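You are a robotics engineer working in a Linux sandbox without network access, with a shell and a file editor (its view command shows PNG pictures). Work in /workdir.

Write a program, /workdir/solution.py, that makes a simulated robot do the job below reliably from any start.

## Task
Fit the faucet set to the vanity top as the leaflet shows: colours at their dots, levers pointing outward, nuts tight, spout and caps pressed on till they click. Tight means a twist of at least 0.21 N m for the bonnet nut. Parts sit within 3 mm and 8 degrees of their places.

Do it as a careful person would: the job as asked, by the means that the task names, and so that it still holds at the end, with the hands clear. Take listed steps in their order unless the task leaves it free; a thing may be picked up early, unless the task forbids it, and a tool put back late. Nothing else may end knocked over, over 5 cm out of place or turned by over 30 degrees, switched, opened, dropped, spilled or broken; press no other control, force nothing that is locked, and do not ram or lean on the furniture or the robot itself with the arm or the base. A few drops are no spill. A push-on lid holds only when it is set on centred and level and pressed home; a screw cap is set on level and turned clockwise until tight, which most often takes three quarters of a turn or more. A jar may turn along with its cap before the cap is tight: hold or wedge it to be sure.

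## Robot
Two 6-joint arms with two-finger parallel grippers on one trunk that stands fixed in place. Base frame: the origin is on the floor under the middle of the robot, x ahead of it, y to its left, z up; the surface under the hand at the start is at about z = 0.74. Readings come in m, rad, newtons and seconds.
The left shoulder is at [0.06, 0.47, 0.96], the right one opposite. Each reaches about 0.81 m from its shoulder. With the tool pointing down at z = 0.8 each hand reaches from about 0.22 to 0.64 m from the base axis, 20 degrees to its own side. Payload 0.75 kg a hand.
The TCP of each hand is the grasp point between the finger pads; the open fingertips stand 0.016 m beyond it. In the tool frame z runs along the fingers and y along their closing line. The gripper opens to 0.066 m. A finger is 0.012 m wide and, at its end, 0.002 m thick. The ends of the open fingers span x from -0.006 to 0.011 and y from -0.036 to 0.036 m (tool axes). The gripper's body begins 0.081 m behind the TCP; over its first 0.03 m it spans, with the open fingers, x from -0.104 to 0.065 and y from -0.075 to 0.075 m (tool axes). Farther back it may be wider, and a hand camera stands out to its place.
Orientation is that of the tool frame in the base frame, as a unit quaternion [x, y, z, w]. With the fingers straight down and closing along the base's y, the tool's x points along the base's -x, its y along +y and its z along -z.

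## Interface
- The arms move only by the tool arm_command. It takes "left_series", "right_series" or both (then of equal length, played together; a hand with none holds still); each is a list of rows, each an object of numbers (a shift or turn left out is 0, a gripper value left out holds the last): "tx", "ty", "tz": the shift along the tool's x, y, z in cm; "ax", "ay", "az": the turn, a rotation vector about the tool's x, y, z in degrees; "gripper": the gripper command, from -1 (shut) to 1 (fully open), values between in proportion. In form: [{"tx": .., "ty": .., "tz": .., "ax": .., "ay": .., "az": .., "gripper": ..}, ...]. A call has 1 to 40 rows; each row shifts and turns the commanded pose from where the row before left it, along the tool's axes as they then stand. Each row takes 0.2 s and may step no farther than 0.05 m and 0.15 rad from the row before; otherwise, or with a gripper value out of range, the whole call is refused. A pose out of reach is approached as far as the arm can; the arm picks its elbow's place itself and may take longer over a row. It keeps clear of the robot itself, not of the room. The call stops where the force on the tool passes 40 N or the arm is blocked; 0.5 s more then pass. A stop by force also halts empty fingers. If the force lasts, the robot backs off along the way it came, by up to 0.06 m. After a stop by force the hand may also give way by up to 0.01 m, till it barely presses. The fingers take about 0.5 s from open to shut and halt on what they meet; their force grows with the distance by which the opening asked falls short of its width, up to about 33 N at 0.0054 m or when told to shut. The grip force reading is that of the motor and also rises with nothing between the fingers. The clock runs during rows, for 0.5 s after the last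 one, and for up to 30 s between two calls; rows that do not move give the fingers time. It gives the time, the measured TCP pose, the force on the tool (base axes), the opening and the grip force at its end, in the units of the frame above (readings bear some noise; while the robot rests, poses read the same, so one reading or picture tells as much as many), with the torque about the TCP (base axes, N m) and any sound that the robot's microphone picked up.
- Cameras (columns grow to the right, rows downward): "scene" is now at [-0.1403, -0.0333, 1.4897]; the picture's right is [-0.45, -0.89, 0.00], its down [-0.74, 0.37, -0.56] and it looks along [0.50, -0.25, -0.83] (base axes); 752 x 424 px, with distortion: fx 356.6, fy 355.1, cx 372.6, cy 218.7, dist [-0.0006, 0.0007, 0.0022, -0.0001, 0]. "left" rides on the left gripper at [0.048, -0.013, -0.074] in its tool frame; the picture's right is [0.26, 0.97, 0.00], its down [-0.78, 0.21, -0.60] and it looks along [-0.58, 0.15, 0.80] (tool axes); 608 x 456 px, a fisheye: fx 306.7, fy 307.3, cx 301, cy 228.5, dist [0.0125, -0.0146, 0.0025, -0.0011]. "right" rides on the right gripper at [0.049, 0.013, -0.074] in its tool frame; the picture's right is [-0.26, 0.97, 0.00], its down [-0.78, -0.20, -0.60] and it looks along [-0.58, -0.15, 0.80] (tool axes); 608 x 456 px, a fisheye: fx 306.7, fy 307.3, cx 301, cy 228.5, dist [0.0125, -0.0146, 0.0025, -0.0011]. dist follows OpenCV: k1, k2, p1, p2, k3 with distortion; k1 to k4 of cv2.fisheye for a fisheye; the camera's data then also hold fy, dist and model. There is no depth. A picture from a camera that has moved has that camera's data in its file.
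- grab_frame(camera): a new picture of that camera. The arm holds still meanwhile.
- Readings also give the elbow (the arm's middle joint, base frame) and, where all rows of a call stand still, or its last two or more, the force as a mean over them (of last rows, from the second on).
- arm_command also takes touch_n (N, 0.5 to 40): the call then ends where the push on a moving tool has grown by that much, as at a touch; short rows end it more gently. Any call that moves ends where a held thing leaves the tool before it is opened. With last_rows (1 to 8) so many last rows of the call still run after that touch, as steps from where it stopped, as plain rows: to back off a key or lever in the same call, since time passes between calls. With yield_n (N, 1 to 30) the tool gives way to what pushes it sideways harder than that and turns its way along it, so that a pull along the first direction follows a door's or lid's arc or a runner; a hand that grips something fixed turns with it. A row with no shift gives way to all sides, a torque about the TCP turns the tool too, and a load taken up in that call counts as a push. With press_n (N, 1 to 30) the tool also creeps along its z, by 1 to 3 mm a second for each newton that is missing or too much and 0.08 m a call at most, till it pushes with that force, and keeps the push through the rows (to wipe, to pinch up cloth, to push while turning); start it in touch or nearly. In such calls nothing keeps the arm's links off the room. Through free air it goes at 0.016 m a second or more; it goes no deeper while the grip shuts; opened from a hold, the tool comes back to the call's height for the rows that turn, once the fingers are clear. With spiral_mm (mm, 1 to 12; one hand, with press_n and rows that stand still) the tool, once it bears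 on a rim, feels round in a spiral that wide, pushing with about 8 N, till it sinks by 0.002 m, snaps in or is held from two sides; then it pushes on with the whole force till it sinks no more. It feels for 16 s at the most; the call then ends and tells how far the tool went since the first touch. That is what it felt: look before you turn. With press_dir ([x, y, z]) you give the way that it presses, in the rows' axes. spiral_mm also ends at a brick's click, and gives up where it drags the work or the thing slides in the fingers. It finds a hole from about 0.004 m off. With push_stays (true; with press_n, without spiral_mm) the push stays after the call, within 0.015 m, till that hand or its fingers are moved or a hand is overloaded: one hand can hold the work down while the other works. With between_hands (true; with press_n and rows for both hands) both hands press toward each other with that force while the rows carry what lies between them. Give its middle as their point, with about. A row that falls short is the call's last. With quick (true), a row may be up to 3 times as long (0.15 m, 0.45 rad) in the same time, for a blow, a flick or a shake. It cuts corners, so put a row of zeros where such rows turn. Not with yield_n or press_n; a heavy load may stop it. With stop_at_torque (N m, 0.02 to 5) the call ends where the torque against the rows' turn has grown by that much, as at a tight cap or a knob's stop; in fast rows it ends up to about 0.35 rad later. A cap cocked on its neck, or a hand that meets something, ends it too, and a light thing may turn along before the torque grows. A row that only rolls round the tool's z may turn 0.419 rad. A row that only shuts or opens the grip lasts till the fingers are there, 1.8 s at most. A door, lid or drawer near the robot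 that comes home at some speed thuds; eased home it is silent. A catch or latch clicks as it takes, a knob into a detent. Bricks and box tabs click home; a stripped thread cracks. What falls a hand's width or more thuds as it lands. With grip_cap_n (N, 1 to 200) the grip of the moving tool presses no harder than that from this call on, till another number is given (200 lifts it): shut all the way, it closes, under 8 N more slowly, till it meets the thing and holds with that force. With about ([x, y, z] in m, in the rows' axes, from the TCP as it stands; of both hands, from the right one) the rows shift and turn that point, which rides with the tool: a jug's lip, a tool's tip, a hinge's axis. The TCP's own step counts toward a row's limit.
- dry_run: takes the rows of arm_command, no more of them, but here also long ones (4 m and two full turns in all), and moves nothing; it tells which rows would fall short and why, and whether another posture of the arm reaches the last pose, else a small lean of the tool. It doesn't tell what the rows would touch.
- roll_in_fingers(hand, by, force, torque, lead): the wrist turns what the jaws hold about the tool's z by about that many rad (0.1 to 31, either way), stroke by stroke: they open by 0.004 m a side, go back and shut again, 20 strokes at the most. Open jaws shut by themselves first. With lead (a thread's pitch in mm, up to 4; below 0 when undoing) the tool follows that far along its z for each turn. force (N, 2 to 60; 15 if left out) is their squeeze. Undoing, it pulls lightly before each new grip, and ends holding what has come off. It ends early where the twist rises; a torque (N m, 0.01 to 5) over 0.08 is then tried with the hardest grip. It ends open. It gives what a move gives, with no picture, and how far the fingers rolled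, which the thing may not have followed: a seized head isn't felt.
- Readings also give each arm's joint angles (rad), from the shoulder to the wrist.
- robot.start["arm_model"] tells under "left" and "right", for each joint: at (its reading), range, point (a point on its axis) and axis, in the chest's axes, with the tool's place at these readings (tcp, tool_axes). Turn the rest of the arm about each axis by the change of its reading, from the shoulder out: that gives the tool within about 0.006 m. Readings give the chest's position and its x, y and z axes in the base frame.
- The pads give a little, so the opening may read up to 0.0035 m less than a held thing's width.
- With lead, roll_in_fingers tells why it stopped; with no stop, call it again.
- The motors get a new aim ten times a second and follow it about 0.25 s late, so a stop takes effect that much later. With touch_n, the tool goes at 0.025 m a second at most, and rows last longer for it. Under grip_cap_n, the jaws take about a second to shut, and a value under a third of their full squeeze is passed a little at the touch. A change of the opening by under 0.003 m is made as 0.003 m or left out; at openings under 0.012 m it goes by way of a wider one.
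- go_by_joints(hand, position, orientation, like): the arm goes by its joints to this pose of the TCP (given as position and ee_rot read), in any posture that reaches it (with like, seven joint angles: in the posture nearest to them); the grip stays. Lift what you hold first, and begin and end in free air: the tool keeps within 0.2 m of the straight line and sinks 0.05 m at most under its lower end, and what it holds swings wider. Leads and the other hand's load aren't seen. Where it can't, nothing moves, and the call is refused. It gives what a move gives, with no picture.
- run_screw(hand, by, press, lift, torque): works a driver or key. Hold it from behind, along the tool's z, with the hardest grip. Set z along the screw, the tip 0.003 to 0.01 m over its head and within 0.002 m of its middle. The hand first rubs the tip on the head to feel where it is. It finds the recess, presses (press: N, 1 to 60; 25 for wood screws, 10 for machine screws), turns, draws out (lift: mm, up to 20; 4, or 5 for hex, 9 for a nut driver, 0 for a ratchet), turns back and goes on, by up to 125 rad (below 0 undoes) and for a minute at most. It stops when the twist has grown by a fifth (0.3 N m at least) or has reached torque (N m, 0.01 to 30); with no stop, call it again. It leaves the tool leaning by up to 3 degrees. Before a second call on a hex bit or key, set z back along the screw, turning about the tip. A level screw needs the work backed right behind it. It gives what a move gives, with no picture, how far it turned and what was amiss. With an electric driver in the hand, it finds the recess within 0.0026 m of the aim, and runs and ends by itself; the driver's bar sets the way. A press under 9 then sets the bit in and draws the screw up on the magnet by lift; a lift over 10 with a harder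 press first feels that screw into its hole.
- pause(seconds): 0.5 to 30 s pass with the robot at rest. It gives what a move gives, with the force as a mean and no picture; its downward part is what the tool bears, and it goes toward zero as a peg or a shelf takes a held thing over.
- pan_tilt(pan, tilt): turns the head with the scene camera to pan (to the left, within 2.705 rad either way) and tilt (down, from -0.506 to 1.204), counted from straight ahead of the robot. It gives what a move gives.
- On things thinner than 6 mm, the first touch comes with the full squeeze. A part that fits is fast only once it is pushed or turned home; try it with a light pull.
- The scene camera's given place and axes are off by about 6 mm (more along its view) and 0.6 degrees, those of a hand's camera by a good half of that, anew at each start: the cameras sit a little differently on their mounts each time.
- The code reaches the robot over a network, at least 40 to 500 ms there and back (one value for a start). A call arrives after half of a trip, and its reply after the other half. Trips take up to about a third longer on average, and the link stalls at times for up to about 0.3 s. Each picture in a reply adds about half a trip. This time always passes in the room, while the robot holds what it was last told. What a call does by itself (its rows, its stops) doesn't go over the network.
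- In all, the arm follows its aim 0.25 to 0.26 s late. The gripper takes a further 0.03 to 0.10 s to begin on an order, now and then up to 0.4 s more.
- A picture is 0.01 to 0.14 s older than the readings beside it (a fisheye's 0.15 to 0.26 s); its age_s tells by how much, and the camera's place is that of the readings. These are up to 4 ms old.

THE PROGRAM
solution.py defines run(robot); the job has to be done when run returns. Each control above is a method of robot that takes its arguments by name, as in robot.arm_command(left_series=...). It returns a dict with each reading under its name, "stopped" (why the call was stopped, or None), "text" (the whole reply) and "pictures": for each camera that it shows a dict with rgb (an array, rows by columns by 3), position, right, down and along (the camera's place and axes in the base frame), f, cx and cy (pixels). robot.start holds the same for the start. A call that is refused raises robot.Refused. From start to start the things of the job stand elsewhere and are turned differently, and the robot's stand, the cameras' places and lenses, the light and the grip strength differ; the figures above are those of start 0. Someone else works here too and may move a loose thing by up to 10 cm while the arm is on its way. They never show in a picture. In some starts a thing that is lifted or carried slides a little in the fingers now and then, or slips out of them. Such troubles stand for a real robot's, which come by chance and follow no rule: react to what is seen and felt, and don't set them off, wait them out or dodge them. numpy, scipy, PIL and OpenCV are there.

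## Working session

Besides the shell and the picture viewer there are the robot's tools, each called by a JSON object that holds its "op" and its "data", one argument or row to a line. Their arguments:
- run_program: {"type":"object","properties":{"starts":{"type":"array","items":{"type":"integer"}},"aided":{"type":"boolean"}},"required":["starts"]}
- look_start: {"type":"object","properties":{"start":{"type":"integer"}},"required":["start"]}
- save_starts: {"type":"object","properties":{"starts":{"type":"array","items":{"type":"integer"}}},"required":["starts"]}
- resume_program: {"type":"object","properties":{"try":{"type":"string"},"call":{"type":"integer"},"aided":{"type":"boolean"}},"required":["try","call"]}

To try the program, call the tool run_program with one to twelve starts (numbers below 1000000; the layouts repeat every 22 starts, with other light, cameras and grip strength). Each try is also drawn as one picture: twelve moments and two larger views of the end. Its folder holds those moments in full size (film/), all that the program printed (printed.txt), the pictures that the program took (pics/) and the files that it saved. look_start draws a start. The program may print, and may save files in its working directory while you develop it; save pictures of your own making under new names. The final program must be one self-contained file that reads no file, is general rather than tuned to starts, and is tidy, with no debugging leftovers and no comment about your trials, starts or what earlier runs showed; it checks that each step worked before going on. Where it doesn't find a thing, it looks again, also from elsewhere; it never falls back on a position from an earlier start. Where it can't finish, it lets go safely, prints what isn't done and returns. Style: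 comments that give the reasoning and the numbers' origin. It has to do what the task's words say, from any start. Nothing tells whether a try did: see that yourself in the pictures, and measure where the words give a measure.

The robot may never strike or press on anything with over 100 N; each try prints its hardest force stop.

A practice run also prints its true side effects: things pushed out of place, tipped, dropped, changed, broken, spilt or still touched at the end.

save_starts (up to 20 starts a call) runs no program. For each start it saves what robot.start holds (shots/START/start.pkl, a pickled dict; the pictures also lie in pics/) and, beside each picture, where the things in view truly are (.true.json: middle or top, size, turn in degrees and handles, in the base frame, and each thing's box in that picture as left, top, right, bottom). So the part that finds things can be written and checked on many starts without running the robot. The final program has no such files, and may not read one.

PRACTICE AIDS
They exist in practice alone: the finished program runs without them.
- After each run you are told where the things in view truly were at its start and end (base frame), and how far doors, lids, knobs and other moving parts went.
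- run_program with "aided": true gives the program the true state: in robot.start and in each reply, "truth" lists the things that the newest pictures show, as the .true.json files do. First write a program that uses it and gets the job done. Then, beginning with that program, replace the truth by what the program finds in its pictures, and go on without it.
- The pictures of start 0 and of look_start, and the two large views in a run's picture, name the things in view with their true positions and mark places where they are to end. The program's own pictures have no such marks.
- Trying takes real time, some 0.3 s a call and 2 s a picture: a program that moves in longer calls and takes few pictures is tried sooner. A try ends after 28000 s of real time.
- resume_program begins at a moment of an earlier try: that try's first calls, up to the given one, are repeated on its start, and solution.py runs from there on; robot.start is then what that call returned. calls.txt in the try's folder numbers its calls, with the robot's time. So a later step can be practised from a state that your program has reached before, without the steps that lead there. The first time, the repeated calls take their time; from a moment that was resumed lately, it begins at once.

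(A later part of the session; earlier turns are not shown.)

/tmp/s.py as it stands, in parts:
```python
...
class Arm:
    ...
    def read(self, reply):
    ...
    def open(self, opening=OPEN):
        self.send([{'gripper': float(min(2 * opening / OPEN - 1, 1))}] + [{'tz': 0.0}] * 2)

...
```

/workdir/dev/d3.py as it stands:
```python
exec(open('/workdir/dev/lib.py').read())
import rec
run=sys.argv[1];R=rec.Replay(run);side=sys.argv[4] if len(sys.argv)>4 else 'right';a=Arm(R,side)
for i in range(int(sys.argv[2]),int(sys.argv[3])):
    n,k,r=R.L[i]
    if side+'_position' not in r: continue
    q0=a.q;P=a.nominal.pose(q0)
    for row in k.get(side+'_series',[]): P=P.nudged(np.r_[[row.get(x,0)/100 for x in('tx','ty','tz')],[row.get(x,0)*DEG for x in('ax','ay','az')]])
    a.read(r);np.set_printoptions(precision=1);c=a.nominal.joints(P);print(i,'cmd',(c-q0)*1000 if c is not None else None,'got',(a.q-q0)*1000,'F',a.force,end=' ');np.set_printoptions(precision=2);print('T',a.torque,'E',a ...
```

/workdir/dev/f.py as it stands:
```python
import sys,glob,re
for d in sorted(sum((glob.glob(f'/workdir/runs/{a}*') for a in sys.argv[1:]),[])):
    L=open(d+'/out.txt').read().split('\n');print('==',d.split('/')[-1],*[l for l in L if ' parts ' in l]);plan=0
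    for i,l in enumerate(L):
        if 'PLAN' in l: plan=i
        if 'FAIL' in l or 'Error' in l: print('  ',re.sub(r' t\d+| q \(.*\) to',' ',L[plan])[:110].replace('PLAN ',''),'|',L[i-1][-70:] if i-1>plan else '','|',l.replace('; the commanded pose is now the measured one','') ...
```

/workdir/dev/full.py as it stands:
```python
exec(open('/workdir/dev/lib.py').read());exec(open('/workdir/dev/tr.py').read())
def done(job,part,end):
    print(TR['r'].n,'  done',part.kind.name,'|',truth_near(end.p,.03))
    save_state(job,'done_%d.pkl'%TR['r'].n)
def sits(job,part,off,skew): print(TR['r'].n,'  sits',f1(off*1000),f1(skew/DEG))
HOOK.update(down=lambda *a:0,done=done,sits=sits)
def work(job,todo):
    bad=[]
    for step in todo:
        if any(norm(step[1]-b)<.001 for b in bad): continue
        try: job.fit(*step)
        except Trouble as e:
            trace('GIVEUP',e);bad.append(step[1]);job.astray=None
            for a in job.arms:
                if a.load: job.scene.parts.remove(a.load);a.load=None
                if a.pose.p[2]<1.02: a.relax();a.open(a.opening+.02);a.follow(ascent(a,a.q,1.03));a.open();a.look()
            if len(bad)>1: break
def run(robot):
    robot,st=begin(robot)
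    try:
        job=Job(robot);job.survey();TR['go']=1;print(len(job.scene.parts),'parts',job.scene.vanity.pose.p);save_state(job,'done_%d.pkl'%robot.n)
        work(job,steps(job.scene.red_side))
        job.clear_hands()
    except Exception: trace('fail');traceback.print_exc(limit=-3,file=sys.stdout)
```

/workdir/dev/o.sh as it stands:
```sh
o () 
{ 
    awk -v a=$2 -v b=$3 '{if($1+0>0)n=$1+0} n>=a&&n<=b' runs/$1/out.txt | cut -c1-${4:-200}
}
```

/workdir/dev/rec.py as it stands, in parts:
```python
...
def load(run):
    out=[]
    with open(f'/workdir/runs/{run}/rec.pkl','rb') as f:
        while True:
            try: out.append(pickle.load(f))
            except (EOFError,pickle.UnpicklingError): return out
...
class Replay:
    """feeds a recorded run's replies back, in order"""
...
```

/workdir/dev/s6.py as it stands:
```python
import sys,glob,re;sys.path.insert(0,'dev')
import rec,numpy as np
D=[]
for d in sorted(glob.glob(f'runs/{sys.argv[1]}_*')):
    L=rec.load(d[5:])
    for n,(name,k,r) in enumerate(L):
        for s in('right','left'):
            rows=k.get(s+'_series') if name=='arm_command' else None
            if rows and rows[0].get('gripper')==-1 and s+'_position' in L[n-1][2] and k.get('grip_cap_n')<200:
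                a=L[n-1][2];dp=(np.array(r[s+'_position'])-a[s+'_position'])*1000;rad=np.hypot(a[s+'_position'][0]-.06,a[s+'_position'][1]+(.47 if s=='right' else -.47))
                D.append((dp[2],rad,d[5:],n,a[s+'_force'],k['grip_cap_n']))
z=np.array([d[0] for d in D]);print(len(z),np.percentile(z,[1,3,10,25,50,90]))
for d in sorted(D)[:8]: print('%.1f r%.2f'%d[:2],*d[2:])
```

{"op": "run_program", "data": {
  "starts": [44,46,47,48,49,51,52,58,59,62,63,64],
  "aided": true
}}

```text
start 44: the program ran to its end; ended at 2012 s after 1002 calls; force stops 0; side effects: none; picture: runs/030_start44/film.png
truly, at the start (base frame, m): red-banded cartridge middle [0.458, -0.014, 0.782], turned -122.0 degrees; handle bell middle [0.362, 0.064, 0.763], turned -74.0 degrees; faucet lever middle [0.528, -0.6, 0.766], turned -97.0 degrees; blue-banded cartridge middle [0.522, 0.088, 0.782], turned -122.0 degrees; handle bell middle [0.34, -0.662, 0.763], turned -75.0 degrees; faucet lever middle [0.607, -0.61, 0.766], turned -97.0 degrees; base ring middle [0.238, -0.037, 0.744], turned -73.0 degrees; base ring middle [0.295, -0.549, 0.744], turned -91.0 degrees; base ring middle [0.23, 0.096, 0.744], turned -101.0 degrees; seal sleeve middle [0.294, 0.074, 0.749], turned -76.0 degrees; lift pin middle [0.49, 0.037, 0.79], turned -122.0 degrees; drain stopper middle [0.342, -0.769, 0.762], turned -77.0 degrees; bonnet nut middle [0.362, -0.069, 0.749], turned -70.0 degrees; red index cap middle [0.235, -0.69, 0.747], turned -88.0 degrees; blue index cap middle [0.334, 0.164, 0.747], turned -57.0 degrees; faucet spout middle [0.557, -0.704, 0.829], turned -97.0 degrees
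truly, at the end (base frame, m): handle bell middle [0.428, -0.198, 0.856], turned -90.0 degrees; faucet lever middle [0.427, -0.169, 0.887], turned 90.0 degrees; handle bell middle [0.428, -0.401, 0.856], turned -29.0 degrees; faucet lever middle [0.427, -0.431, 0.887], turned -90.0 degrees; base ring middle [0.428, -0.198, 0.829], turned -118.0 degrees; base ring middle [0.428, -0.401, 0.829], turned 13.0 degrees; base ring middle [0.428, -0.299, 0.829], turned 134.0 degrees; seal sleeve middle [0.428, -0.3, 0.839], turned -76.0 degrees; lift pin middle [0.467, -0.299, 0.869], turned -150.0 degrees; drain stopper middle [0.309, -0.3, 0.77], turned -3.0 degrees; red index cap middle [0.427, -0.198, 0.902], turned 17.0 degrees; blue index cap middle [0.427, -0.401, 0.902], turned -131.0 degrees; faucet spout middle [0.39, -0.3, 0.904], turned -90.0 degrees

start 46: the program ran to its end; ended at 2239 s after 1249 calls; force stops 0; side effects: none; picture: runs/030_start46/film.png
truly, at the start (base frame, m): red-banded cartridge middle [0.591, 0.159, 0.782], turned -96.0 degrees; handle bell middle [0.485, 0.221, 0.763], turned -115.0 degrees; faucet lever middle [0.537, -0.482, 0.766], turned -64.0 degrees; blue-banded cartridge middle [0.603, 0.278, 0.782], turned -96.0 degrees; handle bell middle [0.351, -0.522, 0.763], turned -95.0 degrees; faucet lever middle [0.609, -0.446, 0.766], turned -64.0 degrees; base ring middle [0.302, 0.107, 0.744], turned -103.0 degrees; base ring middle [0.398, -0.407, 0.744], turned -107.0 degrees; base ring middle [0.322, 0.25, 0.744], turned -88.0 degrees; seal sleeve middle [0.394, 0.144, 0.749], turned -53.0 degrees; lift pin middle [0.597, 0.219, 0.79], turned -96.0 degrees; drain stopper middle [0.334,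 -0.603, 0.762], turned -122.0 degrees; bonnet nut middle [0.42, 0.086, 0.749], turned -94.0 degrees; red index cap middle [0.355, -0.466, 0.747], turned -76.0 degrees; bonnet nut middle [0.42, -0.48, 0.749], turned -67.0 degrees; blue index cap middle [0.49, 0.286, 0.747], turned -96.0 degrees
truly, at the end (base frame, m): handle bell middle [0.479, -0.048, 0.856], turned -159.0 degrees; faucet lever middle [0.478, -0.281, 0.887], turned -90.0 degrees; handle bell middle [0.478, -0.252, 0.856], turned -45.0 degrees; faucet lever middle [0.477, -0.018, 0.887], turned 92.0 degrees; base ring middle [0.479, -0.048, 0.829], turned -90.0 degrees; base ring middle [0.479, -0.251, 0.829], turned 15.0 degrees; base ring middle [0.478, -0.15, 0.829], turned -135.0 degrees; lift pin middle [0.516, -0.149, 0.869], turned 165.0 degrees; drain stopper middle [0.361, -0.15, 0.77], turned -63.0 degrees; red index cap middle [0.478, -0.048, 0.902], turned -106.0 degrees; blue index cap middle [0.478, -0.251, 0.902], turned -162.0 degrees; faucet spout middle [0.44, -0.15, 0.904], turned -89.0 degrees; peg board middle [0.589, -0.499, 0.766], turned -64.0 degrees

start 47: the program ran to its end; ended at 1718 s after 974 calls; force stops 0; side effects: none; picture: runs/030_start47/film.png
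truly, at the start (base frame, m): red-banded cartridge middle [0.567, 0.038, 0.782], turned -117.0 degrees; handle bell middle [0.484, 0.054, 0.763], turned -87.0 degrees; faucet lever middle [0.526, -0.668, 0.766], turned -78.0 degrees; blue-banded cartridge middle [0.621, 0.146, 0.782], turned -117.0 degrees; handle bell middle [0.393, -0.672, 0.763], turned -64.0 degrees; faucet lever middle [0.604, -0.651, 0.766], turned -78.0 degrees; base ring middle [0.39, -0.035, 0.744], turned -92.0 degrees; base ring middle [0.371, -0.583, 0.744], turned -76.0 degrees; base ring middle [0.394, 0.091, 0.744], turned -92.0 degrees; seal sleeve middle [0.317, -0.078, 0.749], turned -108.0 degrees; lift pin middle [0.594, 0.092, 0.79], turned -117.0 degrees; drain stopper middle [0.442, -0.755, 0.762], turned -100.0 degrees; bonnet nut middle [0.464, -0.031, 0.749], turned -106.0 degrees; red index cap middle [0.293, -0.67, 0.747], turned -70.0 degrees; blue index cap middle [0.453, 0.158, 0.747], turned -113.0 degrees; faucet spout middle [0.588, -0.757, 0.829], turned -78.0 degrees
truly, at the end (base frame, m): handle bell middle [0.528, -0.199, 0.856], turned -87.0 degrees; faucet lever middle [0.528, -0.432, 0.887], turned -89.0 degrees; handle bell middle [0.528, -0.402, 0.856], turned -19.0 degrees; faucet lever middle [0.526, -0.169, 0.887], turned 92.0 degrees; base ring middle [0.529, -0.199, 0.829], turned -60.0 degrees; base ring middle [0.528, -0.401, 0.829], turned -1.0 degrees; lift pin middle [0.567, -0.3, 0.869], turned 1.0 degrees; drain stopper middle [0.41, -0.3, 0.77], turned -25.0 degrees; faucet spout middle [0.49, -0.3, 0.904], turned -90.0 degrees

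start 48: the program ran to its end; ended at 2253 s after 1246 calls; force stops 4, the hardest at 40 N; side effects: none; picture: runs/030_start48/film.png
truly, at the start (base frame, m): red-banded cartridge middle [0.618, 0.078, 0.782], turned -120.0 degrees; handle bell middle [0.523, 0.13, 0.763], turned -76.0 degrees; faucet lever middle [0.65, -0.556, 0.766], turned -86.0 degrees; blue-banded cartridge middle [0.677, 0.182, 0.782], turned -120.0 degrees; faucet lever middle [0.73, -0.551, 0.766], turned -86.0 degrees; base ring middle [0.441, -0.012, 0.744], turned -81.0 degrees; base ring middle [0.429, 0.091, 0.744], turned -55.0 degrees; seal sleeve middle [0.339, 0.084, 0.749], turned -113.0 degrees; lift pin middle [0.648, 0.13, 0.79], turned -120.0 degrees; drain stopper middle [0.471, -0.634, 0.762], turned -106.0 degrees; bonnet nut middle [0.517, 0.005, 0.749], turned -90.0 degrees; red index cap middle [0.366, -0.527, 0.747], turned -84.0 degrees; bonnet nut middle [0.386, -0.48, 0.749], turned -76.0 degrees; blue index cap middle [0.445, 0.19, 0.747], turned -64.0 degrees; faucet spout middle [0.699, -0.653, 0.829], turned -86.0 degrees
truly, at the end (base frame, m): handle bell middle [0.578, -0.148, 0.856], turned -125.0 degrees; faucet lever middle [0.579, -0.119, 0.887], turned 88.0 degrees; handle bell middle [0.578, -0.35, 0.856], turned 92.0 degrees; faucet lever middle [0.578, -0.381, 0.887], turned -91.0 degrees; base ring middle [0.578, -0.148, 0.829], turned -93.0 degrees; base ring middle [0.579, -0.352, 0.829], turned -170.0 degrees; base ring middle [0.578, -0.25, 0.829], turned -130.0 degrees; lift pin middle [0.617, -0.25, 0.869], turned 45.0 degrees; drain stopper middle [0.461, -0.249, 0.77], turned -61.0 degrees; red index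 cap middle [0.578, -0.149, 0.902], turned -112.0 degrees; blue index cap middle [0.578, -0.351, 0.902], turned -153.0 degrees; faucet spout middle [0.54, -0.251, 0.904], turned -89.0 degrees

start 49: the program ran to its end; ended at 2202 s after 1196 calls; force stops 0; side effects: none; picture: runs/030_start49/film.png
truly, at the start (base frame, m): red-banded cartridge middle [0.525, 0.124, 0.782], turned -81.0 degrees; handle bell middle [0.414, 0.229, 0.763], turned -95.0 degrees; faucet lever middle [0.524, -0.441, 0.766], turned -85.0 degrees; blue-banded cartridge middle [0.506, 0.243, 0.782], turned -81.0 degrees; handle bell middle [0.433, -0.549, 0.763], turned -111.0 degrees; faucet lever middle [0.604, -0.434, 0.766], turned -85.0 degrees; base ring middle [0.333, 0.094, 0.744], turned -87.0 degrees; base ring middle [0.267, -0.453, 0.744], turned -95.0 degrees; base ring middle [0.272, 0.241, 0.744], turned -90.0 degrees; seal sleeve middle [0.24, 0.108, 0.749], turned -125.0 degrees; lift pin middle [0.515, 0.184, 0.79], turned -81.0 degrees; drain stopper middle [0.332, -0.623, 0.762], turned -112.0 degrees; bonnet nut middle [0.399, 0.138, 0.749], turned -59.0 degrees; red index cap middle [0.36, -0.536, 0.747], turned -65.0 degrees; bonnet nut middle [0.357, -0.394, 0.749], turned -118.0 degrees; blue index cap middle [0.313, 0.168, 0.747], turned -110.0 degrees
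truly, at the end (base frame, m): handle bell middle [0.478, -0.048, 0.856], turned -139.0 degrees; faucet lever middle [0.478, -0.019, 0.887], turned 89.0 degrees; handle bell middle [0.478, -0.251, 0.856], turned -36.0 degrees; faucet lever middle [0.478, -0.282, 0.887], turned -89.0 degrees; base ring middle [0.478, -0.048, 0.829], turned -71.0 degrees; base ring middle [0.478, -0.252, 0.829], turned -18.0 degrees; base ring middle [0.479, -0.15, 0.829], turned -135.0 degrees; seal sleeve middle [0.479, -0.15, 0.839], turned 58.0 degrees; lift pin middle [0.519, -0.15, 0.869], turned -179.0 degrees; drain stopper middle [0.361, -0.149, 0.77], turned -51.0 degrees; red index cap middle [0.478, -0.049, 0.902], turned -80.0 degrees; faucet spout middle [0.44, -0.15, 0.904], turned -89.0 degrees; peg board middle [0.565, -0.477, 0.766], turned -85.0 degrees

start 51: the program ran to its end; ended at 2251 s after 1191 calls; force stops 0; side effects: none; picture: runs/030_start51/film.png
truly, at the start (base frame, m): red-banded cartridge middle [0.609, 0.134, 0.782], turned -88.0 degrees; handle bell middle [0.415, 0.199, 0.763], turned -107.0 degrees; faucet lever middle [0.498, -0.487, 0.766], turned -92.0 degrees; blue-banded cartridge middle [0.604, 0.254, 0.782], turned -88.0 degrees; handle bell middle [0.371, -0.517, 0.763], turned -102.0 degrees; faucet lever middle [0.578, -0.49, 0.766], turned -92.0 degrees; base ring middle [0.312, 0.112, 0.744], turned -79.0 degrees; base ring middle [0.256, -0.413, 0.744], turned -109.0 degrees; base ring middle [0.321, 0.266, 0.744], turned -108.0 degrees; seal sleeve middle [0.24, 0.153, 0.749], turned -74.0 degrees; lift pin middle [0.606, 0.194, 0.79], turned -88.0 degrees; drain stopper middle [0.417, -0.6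, 0.762], turned -65.0 degrees; bonnet nut middle [0.491, 0.168, 0.749], turned -78.0 degrees; red index cap middle [0.328, -0.448, 0.747], turned -58.0 degrees; bonnet nut middle [0.409, -0.403, 0.749], turned -101.0 degrees; blue index cap middle [0.407, 0.272, 0.747], turned -79.0 degrees
truly, at the end (base frame, m): handle bell middle [0.478, -0.049, 0.856], turned -150.0 degrees; faucet lever middle [0.478, -0.019, 0.887], turned 90.0 degrees; handle bell middle [0.478, -0.252, 0.856], turned -74.0 degrees; faucet lever middle [0.48, -0.282, 0.887], turned -86.0 degrees; base ring middle [0.479, -0.048, 0.829], turned -61.0 degrees; base ring middle [0.479, -0.251, 0.829], turned -139.0 degrees; base ring middle [0.479, -0.15, 0.829], turned -167.0 degrees; lift pin middle [0.518, -0.151, 0.869], turned 137.0 degrees; drain stopper middle [0.36, -0.15, 0.77], turned -5.0 degrees; red index cap middle [0.478, -0.049, 0.902], turned -157.0 degrees; blue index cap middle [0.478, -0.252, 0.902], turned -138.0 degrees; faucet spout middle [0.44, -0.15, 0.904], turned -90.0 degrees; peg board middle [0.535, -0.528, 0.766], turned -92.0 degrees

start 52: the program ran to its end; ended at 1656 s after 869 calls; force stops 1, the hardest at 40 N; side effects: none; picture: runs/030_start52/film.png
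truly, at the start (base frame, m): red-banded cartridge middle [0.55, -0.039, 0.782], turned -95.0 degrees; handle bell middle [0.428, 0.101, 0.763], turned -97.0 degrees; faucet lever middle [0.446, -0.621, 0.766], turned -67.0 degrees; blue-banded cartridge middle [0.562, 0.081, 0.782], turned -95.0 degrees; handle bell middle [0.298, -0.667, 0.763], turned -95.0 degrees; faucet lever middle [0.52, -0.591, 0.766], turned -67.0 degrees; base ring middle [0.308, -0.053, 0.744], turned -64.0 degrees; base ring middle [0.229, -0.54, 0.744], turned -103.0 degrees; base ring middle [0.265, 0.113, 0.744], turned -115.0 degrees; seal sleeve middle [0.25, 0.034, 0.749], turned -67.0 degrees; lift pin middle [0.556, 0.021, 0.79], turned -95.0 degrees; drain stopper middle [0.354, -0.738, 0.762], turned -67.0 degrees; bonnet nut middle [0.368, 0.032, 0.749], turned -115.0 degrees; red index cap middle [0.212, -0.631, 0.747], turned -104.0 degrees; bonnet nut middle [0.339, -0.564, 0.749], turned -111.0 degrees; blue index cap middle [0.449, 0.043, 0.747], turned -58.0 degrees
truly, at the end (base frame, m): red-banded cartridge middle [0.427, -0.198, 0.867], turned -106.0 degrees; handle bell middle [0.428, -0.402, 0.853], turned -149.0 degrees; faucet lever middle [0.446, -0.621, 0.766], turned -67.0 degrees; blue-banded cartridge middle [0.427, -0.402, 0.867], turned -167.0 degrees; handle bell middle [0.428, -0.198, 0.856], turned -19.0 degrees; faucet lever middle [0.52, -0.591, 0.766], turned -67.0 degrees; base ring middle [0.428, -0.198, 0.829], turned -125.0 degrees; base ring middle [0.229, -0.54, 0.744], turned -103.0 degrees; base ring middle [0.428, -0.299, 0.829], turned -174.0 degrees; seal sleeve middle [0.428, -0.3, 0.839], turned -39.0 degrees; lift pin middle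 [0.555, 0.022, 0.79], turned -95.0 degrees; drain stopper middle [0.354, -0.738, 0.762], turned -67.0 degrees; bonnet nut middle [0.428, -0.198, 0.853], turned 175.0 degrees; bonnet nut middle [0.428, -0.402, 0.853], turned 160.0 degrees; blue index cap middle [0.449, 0.043, 0.747], turned -58.0 degrees; faucet spout middle [0.523, -0.697, 0.829], turned -67.0 degrees

start 58: the program ran to its end; ended at 2301 s after 1213 calls; force stops 0; side effects: none; picture: runs/030_start58/film.png
truly, at the start (base frame, m): red-banded cartridge middle [0.62, 0.084, 0.782], turned -90.0 degrees; handle bell middle [0.508, 0.154, 0.763], turned -118.0 degrees; faucet lever middle [0.609, -0.522, 0.766], turned -97.0 degrees; blue-banded cartridge middle [0.621, 0.204, 0.782], turned -90.0 degrees; handle bell middle [0.483, -0.455, 0.763], turned -79.0 degrees; faucet lever middle [0.688, -0.532, 0.766], turned -97.0 degrees; base ring middle [0.435, 0.039, 0.744], turned -104.0 degrees; base ring middle [0.301, -0.515, 0.744], turned -100.0 degrees; base ring middle [0.396, 0.131, 0.744], turned -74.0 degrees; seal sleeve middle [0.326, 0.166, 0.749], turned -68.0 degrees; lift pin middle [0.62, 0.144, 0.79], turned -90.0 degrees; drain stopper middle [0.491, -0.63, 0.762], turned -73.0 degrees; bonnet nut middle [0.517, 0.06, 0.749], turned -80.0 degrees; red index cap middle [0.298, -0.606, 0.747], turned -76.0 degrees; bonnet nut middle [0.405, -0.526, 0.749], turned -56.0 degrees; blue index cap middle [0.397, 0.241, 0.747], turned -73.0 degrees
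truly, at the end (base frame, m): handle bell middle [0.528, -0.098, 0.856], turned -150.0 degrees; faucet lever middle [0.528, -0.069, 0.887], turned 90.0 degrees; handle bell middle [0.528, -0.301, 0.856], turned 31.0 degrees; faucet lever middle [0.528, -0.332, 0.887], turned -89.0 degrees; base ring middle [0.528, -0.099, 0.829], turned -89.0 degrees; base ring middle [0.528, -0.2, 0.829], turned -119.0 degrees; lift pin middle [0.567, -0.2, 0.869], turned -118.0 degrees; drain stopper middle [0.411, -0.199, 0.77], turned -12.0 degrees; faucet spout middle [0.49, -0.2, 0.904], turned -90.0 degrees

start 59: the program ran to its end; ended at 1991 s after 998 calls; force stops 0; side effects: none; picture: runs/030_start59/film.png
truly, at the start (base frame, m): red-banded cartridge middle [0.531, 0.065, 0.782], turned -88.0 degrees; handle bell middle [0.439, 0.104, 0.763], turned -129.0 degrees; faucet lever middle [0.561, -0.551, 0.766], turned -117.0 degrees; blue-banded cartridge middle [0.527, 0.185, 0.782], turned -88.0 degrees; handle bell middle [0.415, -0.611, 0.763], turned -100.0 degrees; faucet lever middle [0.632, -0.588, 0.766], turned -117.0 degrees; base ring middle [0.339, -0.001, 0.744], turned -126.0 degrees; base ring middle [0.251, -0.552, 0.744], turned -77.0 degrees; base ring middle [0.338, 0.12, 0.744], turned -56.0 degrees; seal sleeve middle [0.231, 0.11, 0.749], turned -85.0 degrees; lift pin middle [0.529, 0.125, 0.79], turned -88.0 degrees; drain stopper middle [0.342, -0.666, 0.762], turned -92.0 degrees; bonnet nut middle [0.421, -0.004, 0.749], turned -121.0 degrees; red index cap middle [0.269, -0.623, 0.747], turned -110.0 degrees; blue index cap middle [0.42, 0.188, 0.747], turned -104.0 degrees; drilled block middle [0.529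, 0.125, 0.754], turned -88.0 degrees
truly, at the end (base frame, m): handle bell middle [0.479, -0.148, 0.856], turned -144.0 degrees; faucet lever middle [0.478, -0.118, 0.887], turned 90.0 degrees; handle bell middle [0.478, -0.352, 0.856], turned -26.0 degrees; faucet lever middle [0.479, -0.382, 0.887], turned -88.0 degrees; base ring middle [0.478, -0.148, 0.829], turned 99.0 degrees; base ring middle [0.479, -0.352, 0.829], turned -15.0 degrees; base ring middle [0.479, -0.25, 0.829], turned -80.0 degrees; lift pin middle [0.518, -0.249, 0.869], turned 120.0 degrees; drain stopper middle [0.36, -0.25, 0.77], turned -16.0 degrees; red index cap middle [0.478, -0.148, 0.902], turned -35.0 degrees; blue index cap middle [0.478, -0.352, 0.902], turned -178.0 degrees; faucet spout middle [0.44, -0.251, 0.904], turned -89.0 degrees

start 62: the program ran to its end; ended at 1633 s after 930 calls; force stops 0; side effects: none; picture: runs/030_start62/film.png
truly, at the start (base frame, m): red-banded cartridge middle [0.532, -0.11, 0.782], turned -76.0 degrees; handle bell middle [0.411, 0.004, 0.763], turned -67.0 degrees; faucet lever middle [0.524, -0.682, 0.766], turned -116.0 degrees; blue-banded cartridge middle [0.503, 0.006, 0.782], turned -76.0 degrees; handle bell middle [0.361, -0.726, 0.763], turned -85.0 degrees; faucet lever middle [0.596, -0.717, 0.766], turned -116.0 degrees; base ring middle [0.313, -0.096, 0.744], turned -105.0 degrees; base ring middle [0.278, -0.61, 0.744], turned -81.0 degrees; base ring middle [0.287, 0.05, 0.744], turned -102.0 degrees; seal sleeve middle [0.262, -0.033, 0.749], turned -75.0 degrees; lift pin middle [0.518, -0.052, 0.79], turned -76.0 degrees; drain stopper middle [0.337, -0.814, 0.762], turned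 -119.0 degrees; bonnet nut middle [0.423, -0.108, 0.749], turned -110.0 degrees; red index cap middle [0.255, -0.767, 0.747], turned -67.0 degrees; bonnet nut middle [0.367, -0.62, 0.749], turned -75.0 degrees; blue index cap middle [0.382, 0.067, 0.747], turned -95.0 degrees
truly, at the end (base frame, m): red-banded cartridge middle [0.478, -0.249, 0.867], turned -107.0 degrees; handle bell middle [0.479, -0.248, 0.856], turned -75.0 degrees; faucet lever middle [0.478, -0.219, 0.887], turned 90.0 degrees; blue-banded cartridge middle [0.477, -0.452, 0.867], turned -105.0 degrees; handle bell middle [0.478, -0.452, 0.856], turned -24.0 degrees; faucet lever middle [0.477, -0.482, 0.887], turned -90.0 degrees; base ring middle [0.478, -0.249, 0.829], turned -166.0 degrees; base ring middle [0.479, -0.452, 0.829], turned 10.0 degrees; base ring middle [0.478, -0.35, 0.829], turned -162.0 degrees; seal sleeve middle [0.478, -0.35, 0.839], turned -60.0 degrees; lift pin middle [0.518, -0.35, 0.869], turned -107.0 degrees; drain stopper middle [0.36, -0.349, 0.77], turned -60.0 degrees; bonnet nut middle [0.478, -0.248, 0.853], turned 175.0 degrees; red index cap middle [0.478, -0.249, 0.902], turned 22.0 degrees; bonnet nut middle [0.478, -0.452, 0.853], turned -29.0 degrees; blue index cap middle [0.477, -0.452, 0.902], turned -155.0 degrees

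start 63: the program ran to its end; ended at 1918 s after 971 calls; force stops 0; side effects: none; picture: runs/030_start63/film.png
truly, at the start (base frame, m): red-banded cartridge middle [0.577, -0.014, 0.782], turned -61.0 degrees; handle bell middle [0.433, 0.028, 0.763], turned -95.0 degrees; faucet lever middle [0.589, -0.639, 0.766], turned -123.0 degrees; blue-banded cartridge middle [0.518, 0.091, 0.782], turned -61.0 degrees; handle bell middle [0.435, -0.748, 0.763], turned -58.0 degrees; faucet lever middle [0.656, -0.683, 0.766], turned -123.0 degrees; base ring middle [0.353, -0.115, 0.744], turned -108.0 degrees; base ring middle [0.296, -0.632, 0.744], turned -66.0 degrees; base ring middle [0.313, 0.04, 0.744], turned -101.0 degrees; seal sleeve middle [0.236, -0.034, 0.749], turned -114.0 degrees; lift pin middle [0.547, 0.038, 0.79], turned -61.0 degrees; drain stopper middle [0.302, -0.79, 0.762], turned -87.0 degrees; bonnet nut middle [0.435, -0.076, 0.749], turned -97.0 degrees; red index cap middle [0.245, -0.71, 0.747], turned -73.0 degrees; bonnet nut middle [0.409, -0.621, 0.749], turned -127.0 degrees; blue index cap middle [0.373, 0.027, 0.747], turned -59.0 degrees
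truly, at the end (base frame, m): red-banded cartridge middle [0.478, -0.249, 0.867], turned -76.0 degrees; handle bell middle [0.478, -0.248, 0.856], turned -126.0 degrees; blue-banded cartridge middle [0.478, -0.451, 0.867], turned -137.0 degrees; handle bell middle [0.478, -0.451, 0.856], turned -29.0 degrees; faucet lever middle [0.478, -0.481, 0.887], turned -89.0 degrees; base ring middle [0.479, -0.249, 0.829], turned 162.0 degrees; base ring middle [0.478, -0.452, 0.829], turned -37.0 degrees; base ring middle [0.479, -0.35, 0.829], turned -116.0 degrees; seal sleeve middle [0.479, -0.35, 0.839], turned 95.0 degrees; lift pin middle [0.517, -0.35, 0.869], turned -75.0 degrees; drain stopper middle [0.359, -0.35, 0.77], turned -28.0 degrees; blue index cap middle [0.478, -0.451, 0.902], turned -119.0 degrees; faucet spout middle [0.44, -0.35, 0.904], turned -90.0 degrees

start 64: the program ran to its end; ended at 1794 s after 829 calls; force stops 0; side effects: none; picture: runs/030_start64/film.png
truly, at the start (base frame, m): red-banded cartridge middle [0.559, -0.027, 0.782], turned -101.0 degrees; handle bell middle [0.443, -0.033, 0.763], turned -112.0 degrees; faucet lever middle [0.459, -0.617, 0.766], turned -72.0 degrees; blue-banded cartridge middle [0.581, 0.091, 0.782], turned -101.0 degrees; handle bell middle [0.357, -0.652, 0.763], turned -98.0 degrees; base ring middle [0.213, -0.03, 0.744], turned -86.0 degrees; base ring middle [0.293, -0.56, 0.744], turned -95.0 degrees; base ring middle [0.353, 0.068, 0.744], turned -84.0 degrees; seal sleeve middle [0.251, 0.041, 0.749], turned -107.0 degrees; lift pin middle [0.57, 0.032, 0.79], turned -101.0 degrees; drain stopper middle [0.281, -0.671, 0.762], turned -92.0 degrees; bonnet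 nut middle [0.358, -0.001, 0.749], turned -70.0 degrees; red index cap middle [0.219, -0.665, 0.747], turned -112.0 degrees; bonnet nut middle [0.22, -0.533, 0.749], turned -108.0 degrees; blue index cap middle [0.452, 0.104, 0.747], turned -105.0 degrees; faucet spout middle [0.53, -0.699, 0.829], turned -72.0 degrees
truly, at the end (base frame, m): red-banded cartridge middle [0.428, -0.199, 0.867], turned -92.0 degrees; handle bell middle [0.443, -0.033, 0.763], turned -112.0 degrees; faucet lever middle [0.459, -0.617, 0.766], turned -72.0 degrees; blue-banded cartridge middle [0.428, -0.401, 0.867], turned -166.0 degrees; handle bell middle [0.427, -0.301, 0.856], turned -46.0 degrees; faucet lever middle [0.535, -0.592, 0.766], turned -72.0 degrees; base ring middle [0.213, -0.03, 0.744], turned -86.0 degrees; base ring middle [0.429, -0.299, 0.868], turned 14.0 degrees; base ring middle [0.432, -0.296, 0.875], turned -109.0 degrees; seal sleeve middle [0.251, 0.041, 0.749], turned -107.0 degrees; lift pin middle [0.567, 0.031, 0.79], turned -100.0 degrees; drain stopper middle [0.281, -0.671, 0.762], turned -92.0 degrees; bonnet nut middle [0.428, -0.198, 0.853], turned -104.0 degrees; red index cap middle [0.219, -0.665, 0.747], turned -112.0 degrees; bonnet nut middle [0.428, -0.402, 0.853], turned 125.0 degrees; blue index cap middle [0.452, 0.104, 0.747], turned -105.0 degrees
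```

```bash
cd /workdir; python3 dev/f.py 030 | cut -c1-230; python3 dev/s6.py 030 | head -4
```

```text
== 030_start44 19 parts [ 0.42 -0.3   0.83]
   664 handle bell (333 -663 740) cost (0.2)  right g0 tilt 0/0  (422 -401 833) | 672   ease (-0.2 -0.5 0.8)1 674   shut 41.1 of 42.5 11.9 | 675  the handle bell slipped out of the fingers
== 030_start46 19 parts [ 0.48 -0.15  0.83]
== 030_start47 19 parts [ 0.53 -0.3   0.83]
== 030_start48 19 parts [ 0.57 -0.26  0.83]
   1199 spout (728 -658 758) cost (1.9)  right g0 tilt 40/0  (573 -256 837) | 1209   ease (-0.3 0.6 -1.9)1 1211   shut 26.9 of 27.0 32.9 | 1214  the right in row 4 (right hand): the force on the tool passed its limit at 40 N (the 
   1214 spout (708 -649 804) cost (0.8)  right g0 tilt 40/0  (573 -256 837) |  | 1215  the right in row 4 (right hand): the force on the tool passed its limit at 40 N (the readings are from after the s
   1215 spout (686 -642 807) cost (0.8)  right g0 tilt 40/0  (573 -256 837) |  | 1216  the right in row 4 (right hand): the force on the tool passed its limit at 40 N (the readings are from after the s
   1216 spout (667 -636 817) cost (0.8)  right g0 tilt 40/0  (573 -256 837) |  | 1217  the right in row 4 (right hand): the force on the tool passed its limit at 40 N (the readings are from after the s
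== 030_start49 19 parts [ 0.48 -0.15  0.83]
== 030_start51 19 parts [ 0.48 -0.16  0.83]
   955 red cap (324 -452 740) cost (0.9)  right g0 tilt 16/0  (479 -54 897) | 958   sight red cap 0.10/1.00 (-4.8 -7.7 -0.2) | 958  the red cap is not where it was
== 030_start52 18 parts [ 0.43 -0.3   0.83]
   550 base ring (428 100 740) cost (1.7)  left g0 tilt 0/0  (347 -1 740) |  | 553  the left in row 17 (left hand): the force on the tool passed its limit at 40 N (the readings are from after the sto
   553 base ring (428 100 740) cost (1.7)  left g0 tilt 0/0  (347 -1 740) | 556   sight base ring 0.15/0.96 (2.7 -10.1 2.1) | 556  the base ring is not where it was
   729 handle bell (293 -670 740) cost (0.2)  right g0 tilt 0/0  (426 -200 833) | 780   sight handle bell 0.68/0.95 (-1.0 -0.5 -0.1) | 780  the handle bell was not found
   780 handle bell (428 88 740) cost (1.3)  right g0 tilt 24/0  (425 -403 833) | 826   sits (0.1 -0.4 -3.2) (0.9 -0.3 -0.0) | 826  the handle bell does not sit right
   826 handle bell (425 -403 830) cost (0.4)  right g0 tilt 0/0  (425 -403 833) |   File "/workdir/src/m_job.py", line 404, in persist |     trace('FAIL', trouble)
   826 handle bell (425 -403 830) cost (0.4)  right g0 tilt 0/0  (425 -403 833) |   File "<string>", line 15, in trace | RuntimeError: too many: the handle bell does not sit right
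== 030_start58 19 parts [ 0.53 -0.2   0.83]
   746 seal sleeve (327 167 740) cost (2.0)  left g0 tilt 8/0  (350 -29 825) | 750   sight seal sleeve 0.09/1.00 (4.9 -2.9 0.2) | 750  the seal sleeve is not where it was
== 030_start59 19 parts [ 0.48 -0.25  0.83]
   887 lift pin (526 131 746) cost (5.6)  left g0 tilt -48/0  (305 23 850) | 891   sight lift pin 0.85/1.00 (-1.9 -1.4 0.4) | 898   ease (-0.1 -0.3 -0.1)2 899  the fingers did not get down beside the lift pin
== 030_start62 19 parts [ 0.48 -0.35  0.82]
   567 handle bell (412 5 740) cost (0.4)  right g0 tilt 8/0  (479 -249 833) | 576   ease (0.4 0.3 0.3)0 578   shut 0.0 of 42.5 25.9 | 578  the handle bell was missed
   580 handle bell (412 4 741) cost (0.8)  right g0 tilt -8/0  (479 -249 833) | 583   sight handle bell 0.09/1.00 (-8.3 -8.3 0.1) | 583  the handle bell is not where it was
== 030_start63 19 parts [ 0.48 -0.35  0.83]
   462 base ring (293 -634 740) cost (0.3)  right g0 tilt -8/0  (478 -454 825) | 465   sight base ring 0.06/1.00 (8.1 -3.5 0.5) | 465  the base ring is not where it was
== 030_start64 18 parts [ 0.43 -0.3   0.83]
   596 base ring (352 -655 740) cost (0.2)  right g0 tilt 0/0  (425 -302 825) | 644   sight base ring 0.42/1.00 (-1.4 0.4 0.7) | 644  the base ring is not seen in its place
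   656 base ring (425 -403 825) cost (1.1)  right g0 tilt 0/0  (425 -302 825) |  687   lower 1 free 3.2 max 1.5 (-1.3 -0.8 35.1)3 | 687  the base ring slipped out of the fingers
   701 base ring (425 -302 864) cost (0.2)  right g0 tilt 0/0  (425 -302 825) |  737   lower 2 free 0.8 max 2.2 (1.5 0.7 27.1)1 (1.6 1.5 21.9)2 | 737  the base ring slipped out of the fingers
   751 base ring (305 -303 773) cost (0.7)  right g0 tilt 0/0  (425 -302 825) | 762   shut 52.1 of 52.8 6.7 | 763  the base ring slipped out of the fingers
   777 base ring (307 -301 769) cost (inf)   |  | 777  the base ring lies where no hand can grip it
   789 base ring (426 -200 825) cost (1.1)  right g0 tilt 0/0  (425 -302 825) | 798   ease (-0.6 0.2 -0.2)2 801   shut 51.5 of 52.8 4.8 | 803  the base ring slipped out of the fingers
   817 base ring (306 -302 771) cost (inf)   |  | 817  the base ring lies where no hand can grip it
   829 base ring (307 -301 769) cost (inf)   |   File "/workdir/src/m_job.py", line 404, in persist |     trace('FAIL', trouble)
   829 base ring (307 -301 769) cost (inf)   |   File "<string>", line 15, in trace | RuntimeError: too many: the base ring lies where no hand can grip it
242 [-1.159 -0.7   -0.2   -0.1    0.     0.39 ]
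-1.5 r0.66 030_start51 79 [0.4, -1.2, 2.7] 20.0
-1.3 r0.55 030_start44 867 [-4.8, -12.3, 1.8] 8.0
-1.2 r0.52 030_start62 116 [3.7, 3.7, -0.3] 10.0
```

```bash
cd /workdir && python3 dev/d3.py 030_start48 1211 1219 right | tail -7; python3 - <<'E'
import sys;sys.path.insert(0,'dev')
exec(open('/workdir/dev/lib.py').read())
import rec
L=rec.load('030_start48');print('crook',Arm(rec.Replay('030_start48'),'right').build)
for n in range(1211,1219): print(n,L[n][2]['right_joint angles'],L[n][2]['right_position'])
E
. dev/o.sh; o 030_start48 1218 1250 200; cat dev/h1.py; python3 dev/h1.py 030_start52 2>&1 | grep -i "hunt\|ring\|miss" | cut -c1-200 | head -20
```

```text
1212 cmd [ -1.5 -63.  -95.2 -50.  130.   70.8] got [ -1.1 -31.8 -72.6 -57.8 119.8  74.1] F [  7.8  -3.2 -10. ] T [0.04 0.1  0.02] E [-6.6  -2.7  -0.11]
1213 cmd [ -0.  -13.  -16.4  10.7   4.8  -7. ] got [ -0.1  -8.8 -21.8  14.5  14.3 -15.4] F [  5.4  -1.5 -10.6] T [-0.14 -0.24 -0.08] E [-6.67 -3.02  0.28]
1214 cmd [ 855.5 -579.4  784.2 -811.7 -127.6 1327.2] got [ -0.1  -4.8  -0.9 -24.2  73.8  36.3] F [-18.2   7.1  -3.6] T [0.15 0.17 0.1 ] E [ 0.19 -1.52 -0.24]
1215 cmd [ 862.2 -601.1  788.8 -819.7 -194.5 1306.6] got [ -4.3 -11.4  -9.7 -13.7  97.2  29.9] F [-16.7   5.7  -3.3] T [0.02 0.17 0.1 ] E [ 0.32 -1.28 -0.19]
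1216 cmd [ 867.  -590.1  798.9 -809.5 -292.7 1279.2] got [ -1.3 -11.2 -29.1 -19.7 101.8  31.6] F [-2.4  0.7 -1. ] T [-0.01  0.21  0.1 ] E [-0.22 -0.31 -0.21]
1217 cmd [ 867.6 -577.4  828.7 -791.9 -397.5 1248.8] got [ -4.8 -10.3  -5.5  -7.3  66.7  23.3] F [ 2.2 -1.2  0.2] T [0.16 0.15 0.09] E [-0.25  0.06 -0.22]
1218 cmd [ 872.6 -567.3  834.4 -786.8 -465.2 1226.9] got [ 881.9 -574.7  847.3 -818.8 -466.  1253.1] F [0.5 0.5 1.5] T [-0.03  0.24 -0.15] E [ 0.52  0.48 -0.25]
crook (array([ 0.06, -0.47,  0.96]), array([0.31, 0.3 , 0.2 ]), np.float64(0.19595664911844735))
1211 [-0.361, 0.951, 0.0, 0.836, 0.466, 0.721, -0.592] [0.729, -0.659, 0.8737]
1212 [-0.361, 0.92, 0.0, 0.764, 0.408, 0.841, -0.518] [0.7258, -0.6588, 0.91]
1213 [-0.361, 0.911, 0.0, 0.742, 0.422, 0.855, -0.534] [0.7287, -0.657, 0.9245]
1214 [-0.361, 0.906, 0.0, 0.742, 0.398, 0.93, -0.497] [0.7177, -0.6527, 0.9191]
1215 [-0.367, 0.894, 0.0, 0.731, 0.384, 1.026, -0.468] [0.704, -0.6483, 0.9209]
1216 [-0.368, 0.883, 0.0, 0.703, 0.365, 1.129, -0.436] [0.6921, -0.6443, 0.93]
1217 [-0.372, 0.873, 0.0, 0.698, 0.358, 1.196, -0.412] [0.6812, -0.6428, 0.9334]
1218 [0.51, 0.298, 0.0, 1.545, -0.461, 0.73, 0.841] [0.5651, -0.2556, 0.9939]
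1219   hand 0.71/0.53 (5.9 -0.1 0.9) d (2.5 -0.1 -0.5) rot (0.3 -5.2 -0.6) w26.9
1219   vanity 0.00/0.00 (0.0 0.0 0.0)
1223   ease (0.1 1.2 -1.1)-1  1236   lower 14 free -0.8 max 2.7 (0.4 0.3 -3.3)1 (1.6 0.2 -3.4)2 (2.7 0.2 -3.7)3
1237   press (-0.0 -0.0 -0.0)4 (0.2 -0.1 -0.2)6 (0.4 0.0 -0.3)8 (0.5 0.1 -0.2)11 (0.6 0.3 -0.4)13 (-0.4 -0.8 -1.7)15 
1245   done spout | ring (578 -250 829) t0 y-130.0; sleeve (578 -250 839) t0 y-148.0
exec(open('/workdir/dev/full.py').read())
import time
r=rec.Replay(sys.argv[1]);TR['r']=r;os.chdir('/tmp')
TR["go"]=len(sys.argv)>2;job=Job(r);job.survey();print(len(job.scene.parts),time.process_time(),r.n)
for p in job.scene.parts: print(p.kind.name,f0(p.pose.p*1000),end='; ')
peg board (494 -646 740); lever (431 -596 758); lever (505 -565 757); spout (555 -687 758); drilled block (555 20 740); red cartridge (550 -41 745); lift pin (556 20 746); blue cartridge (563 79 746);
```

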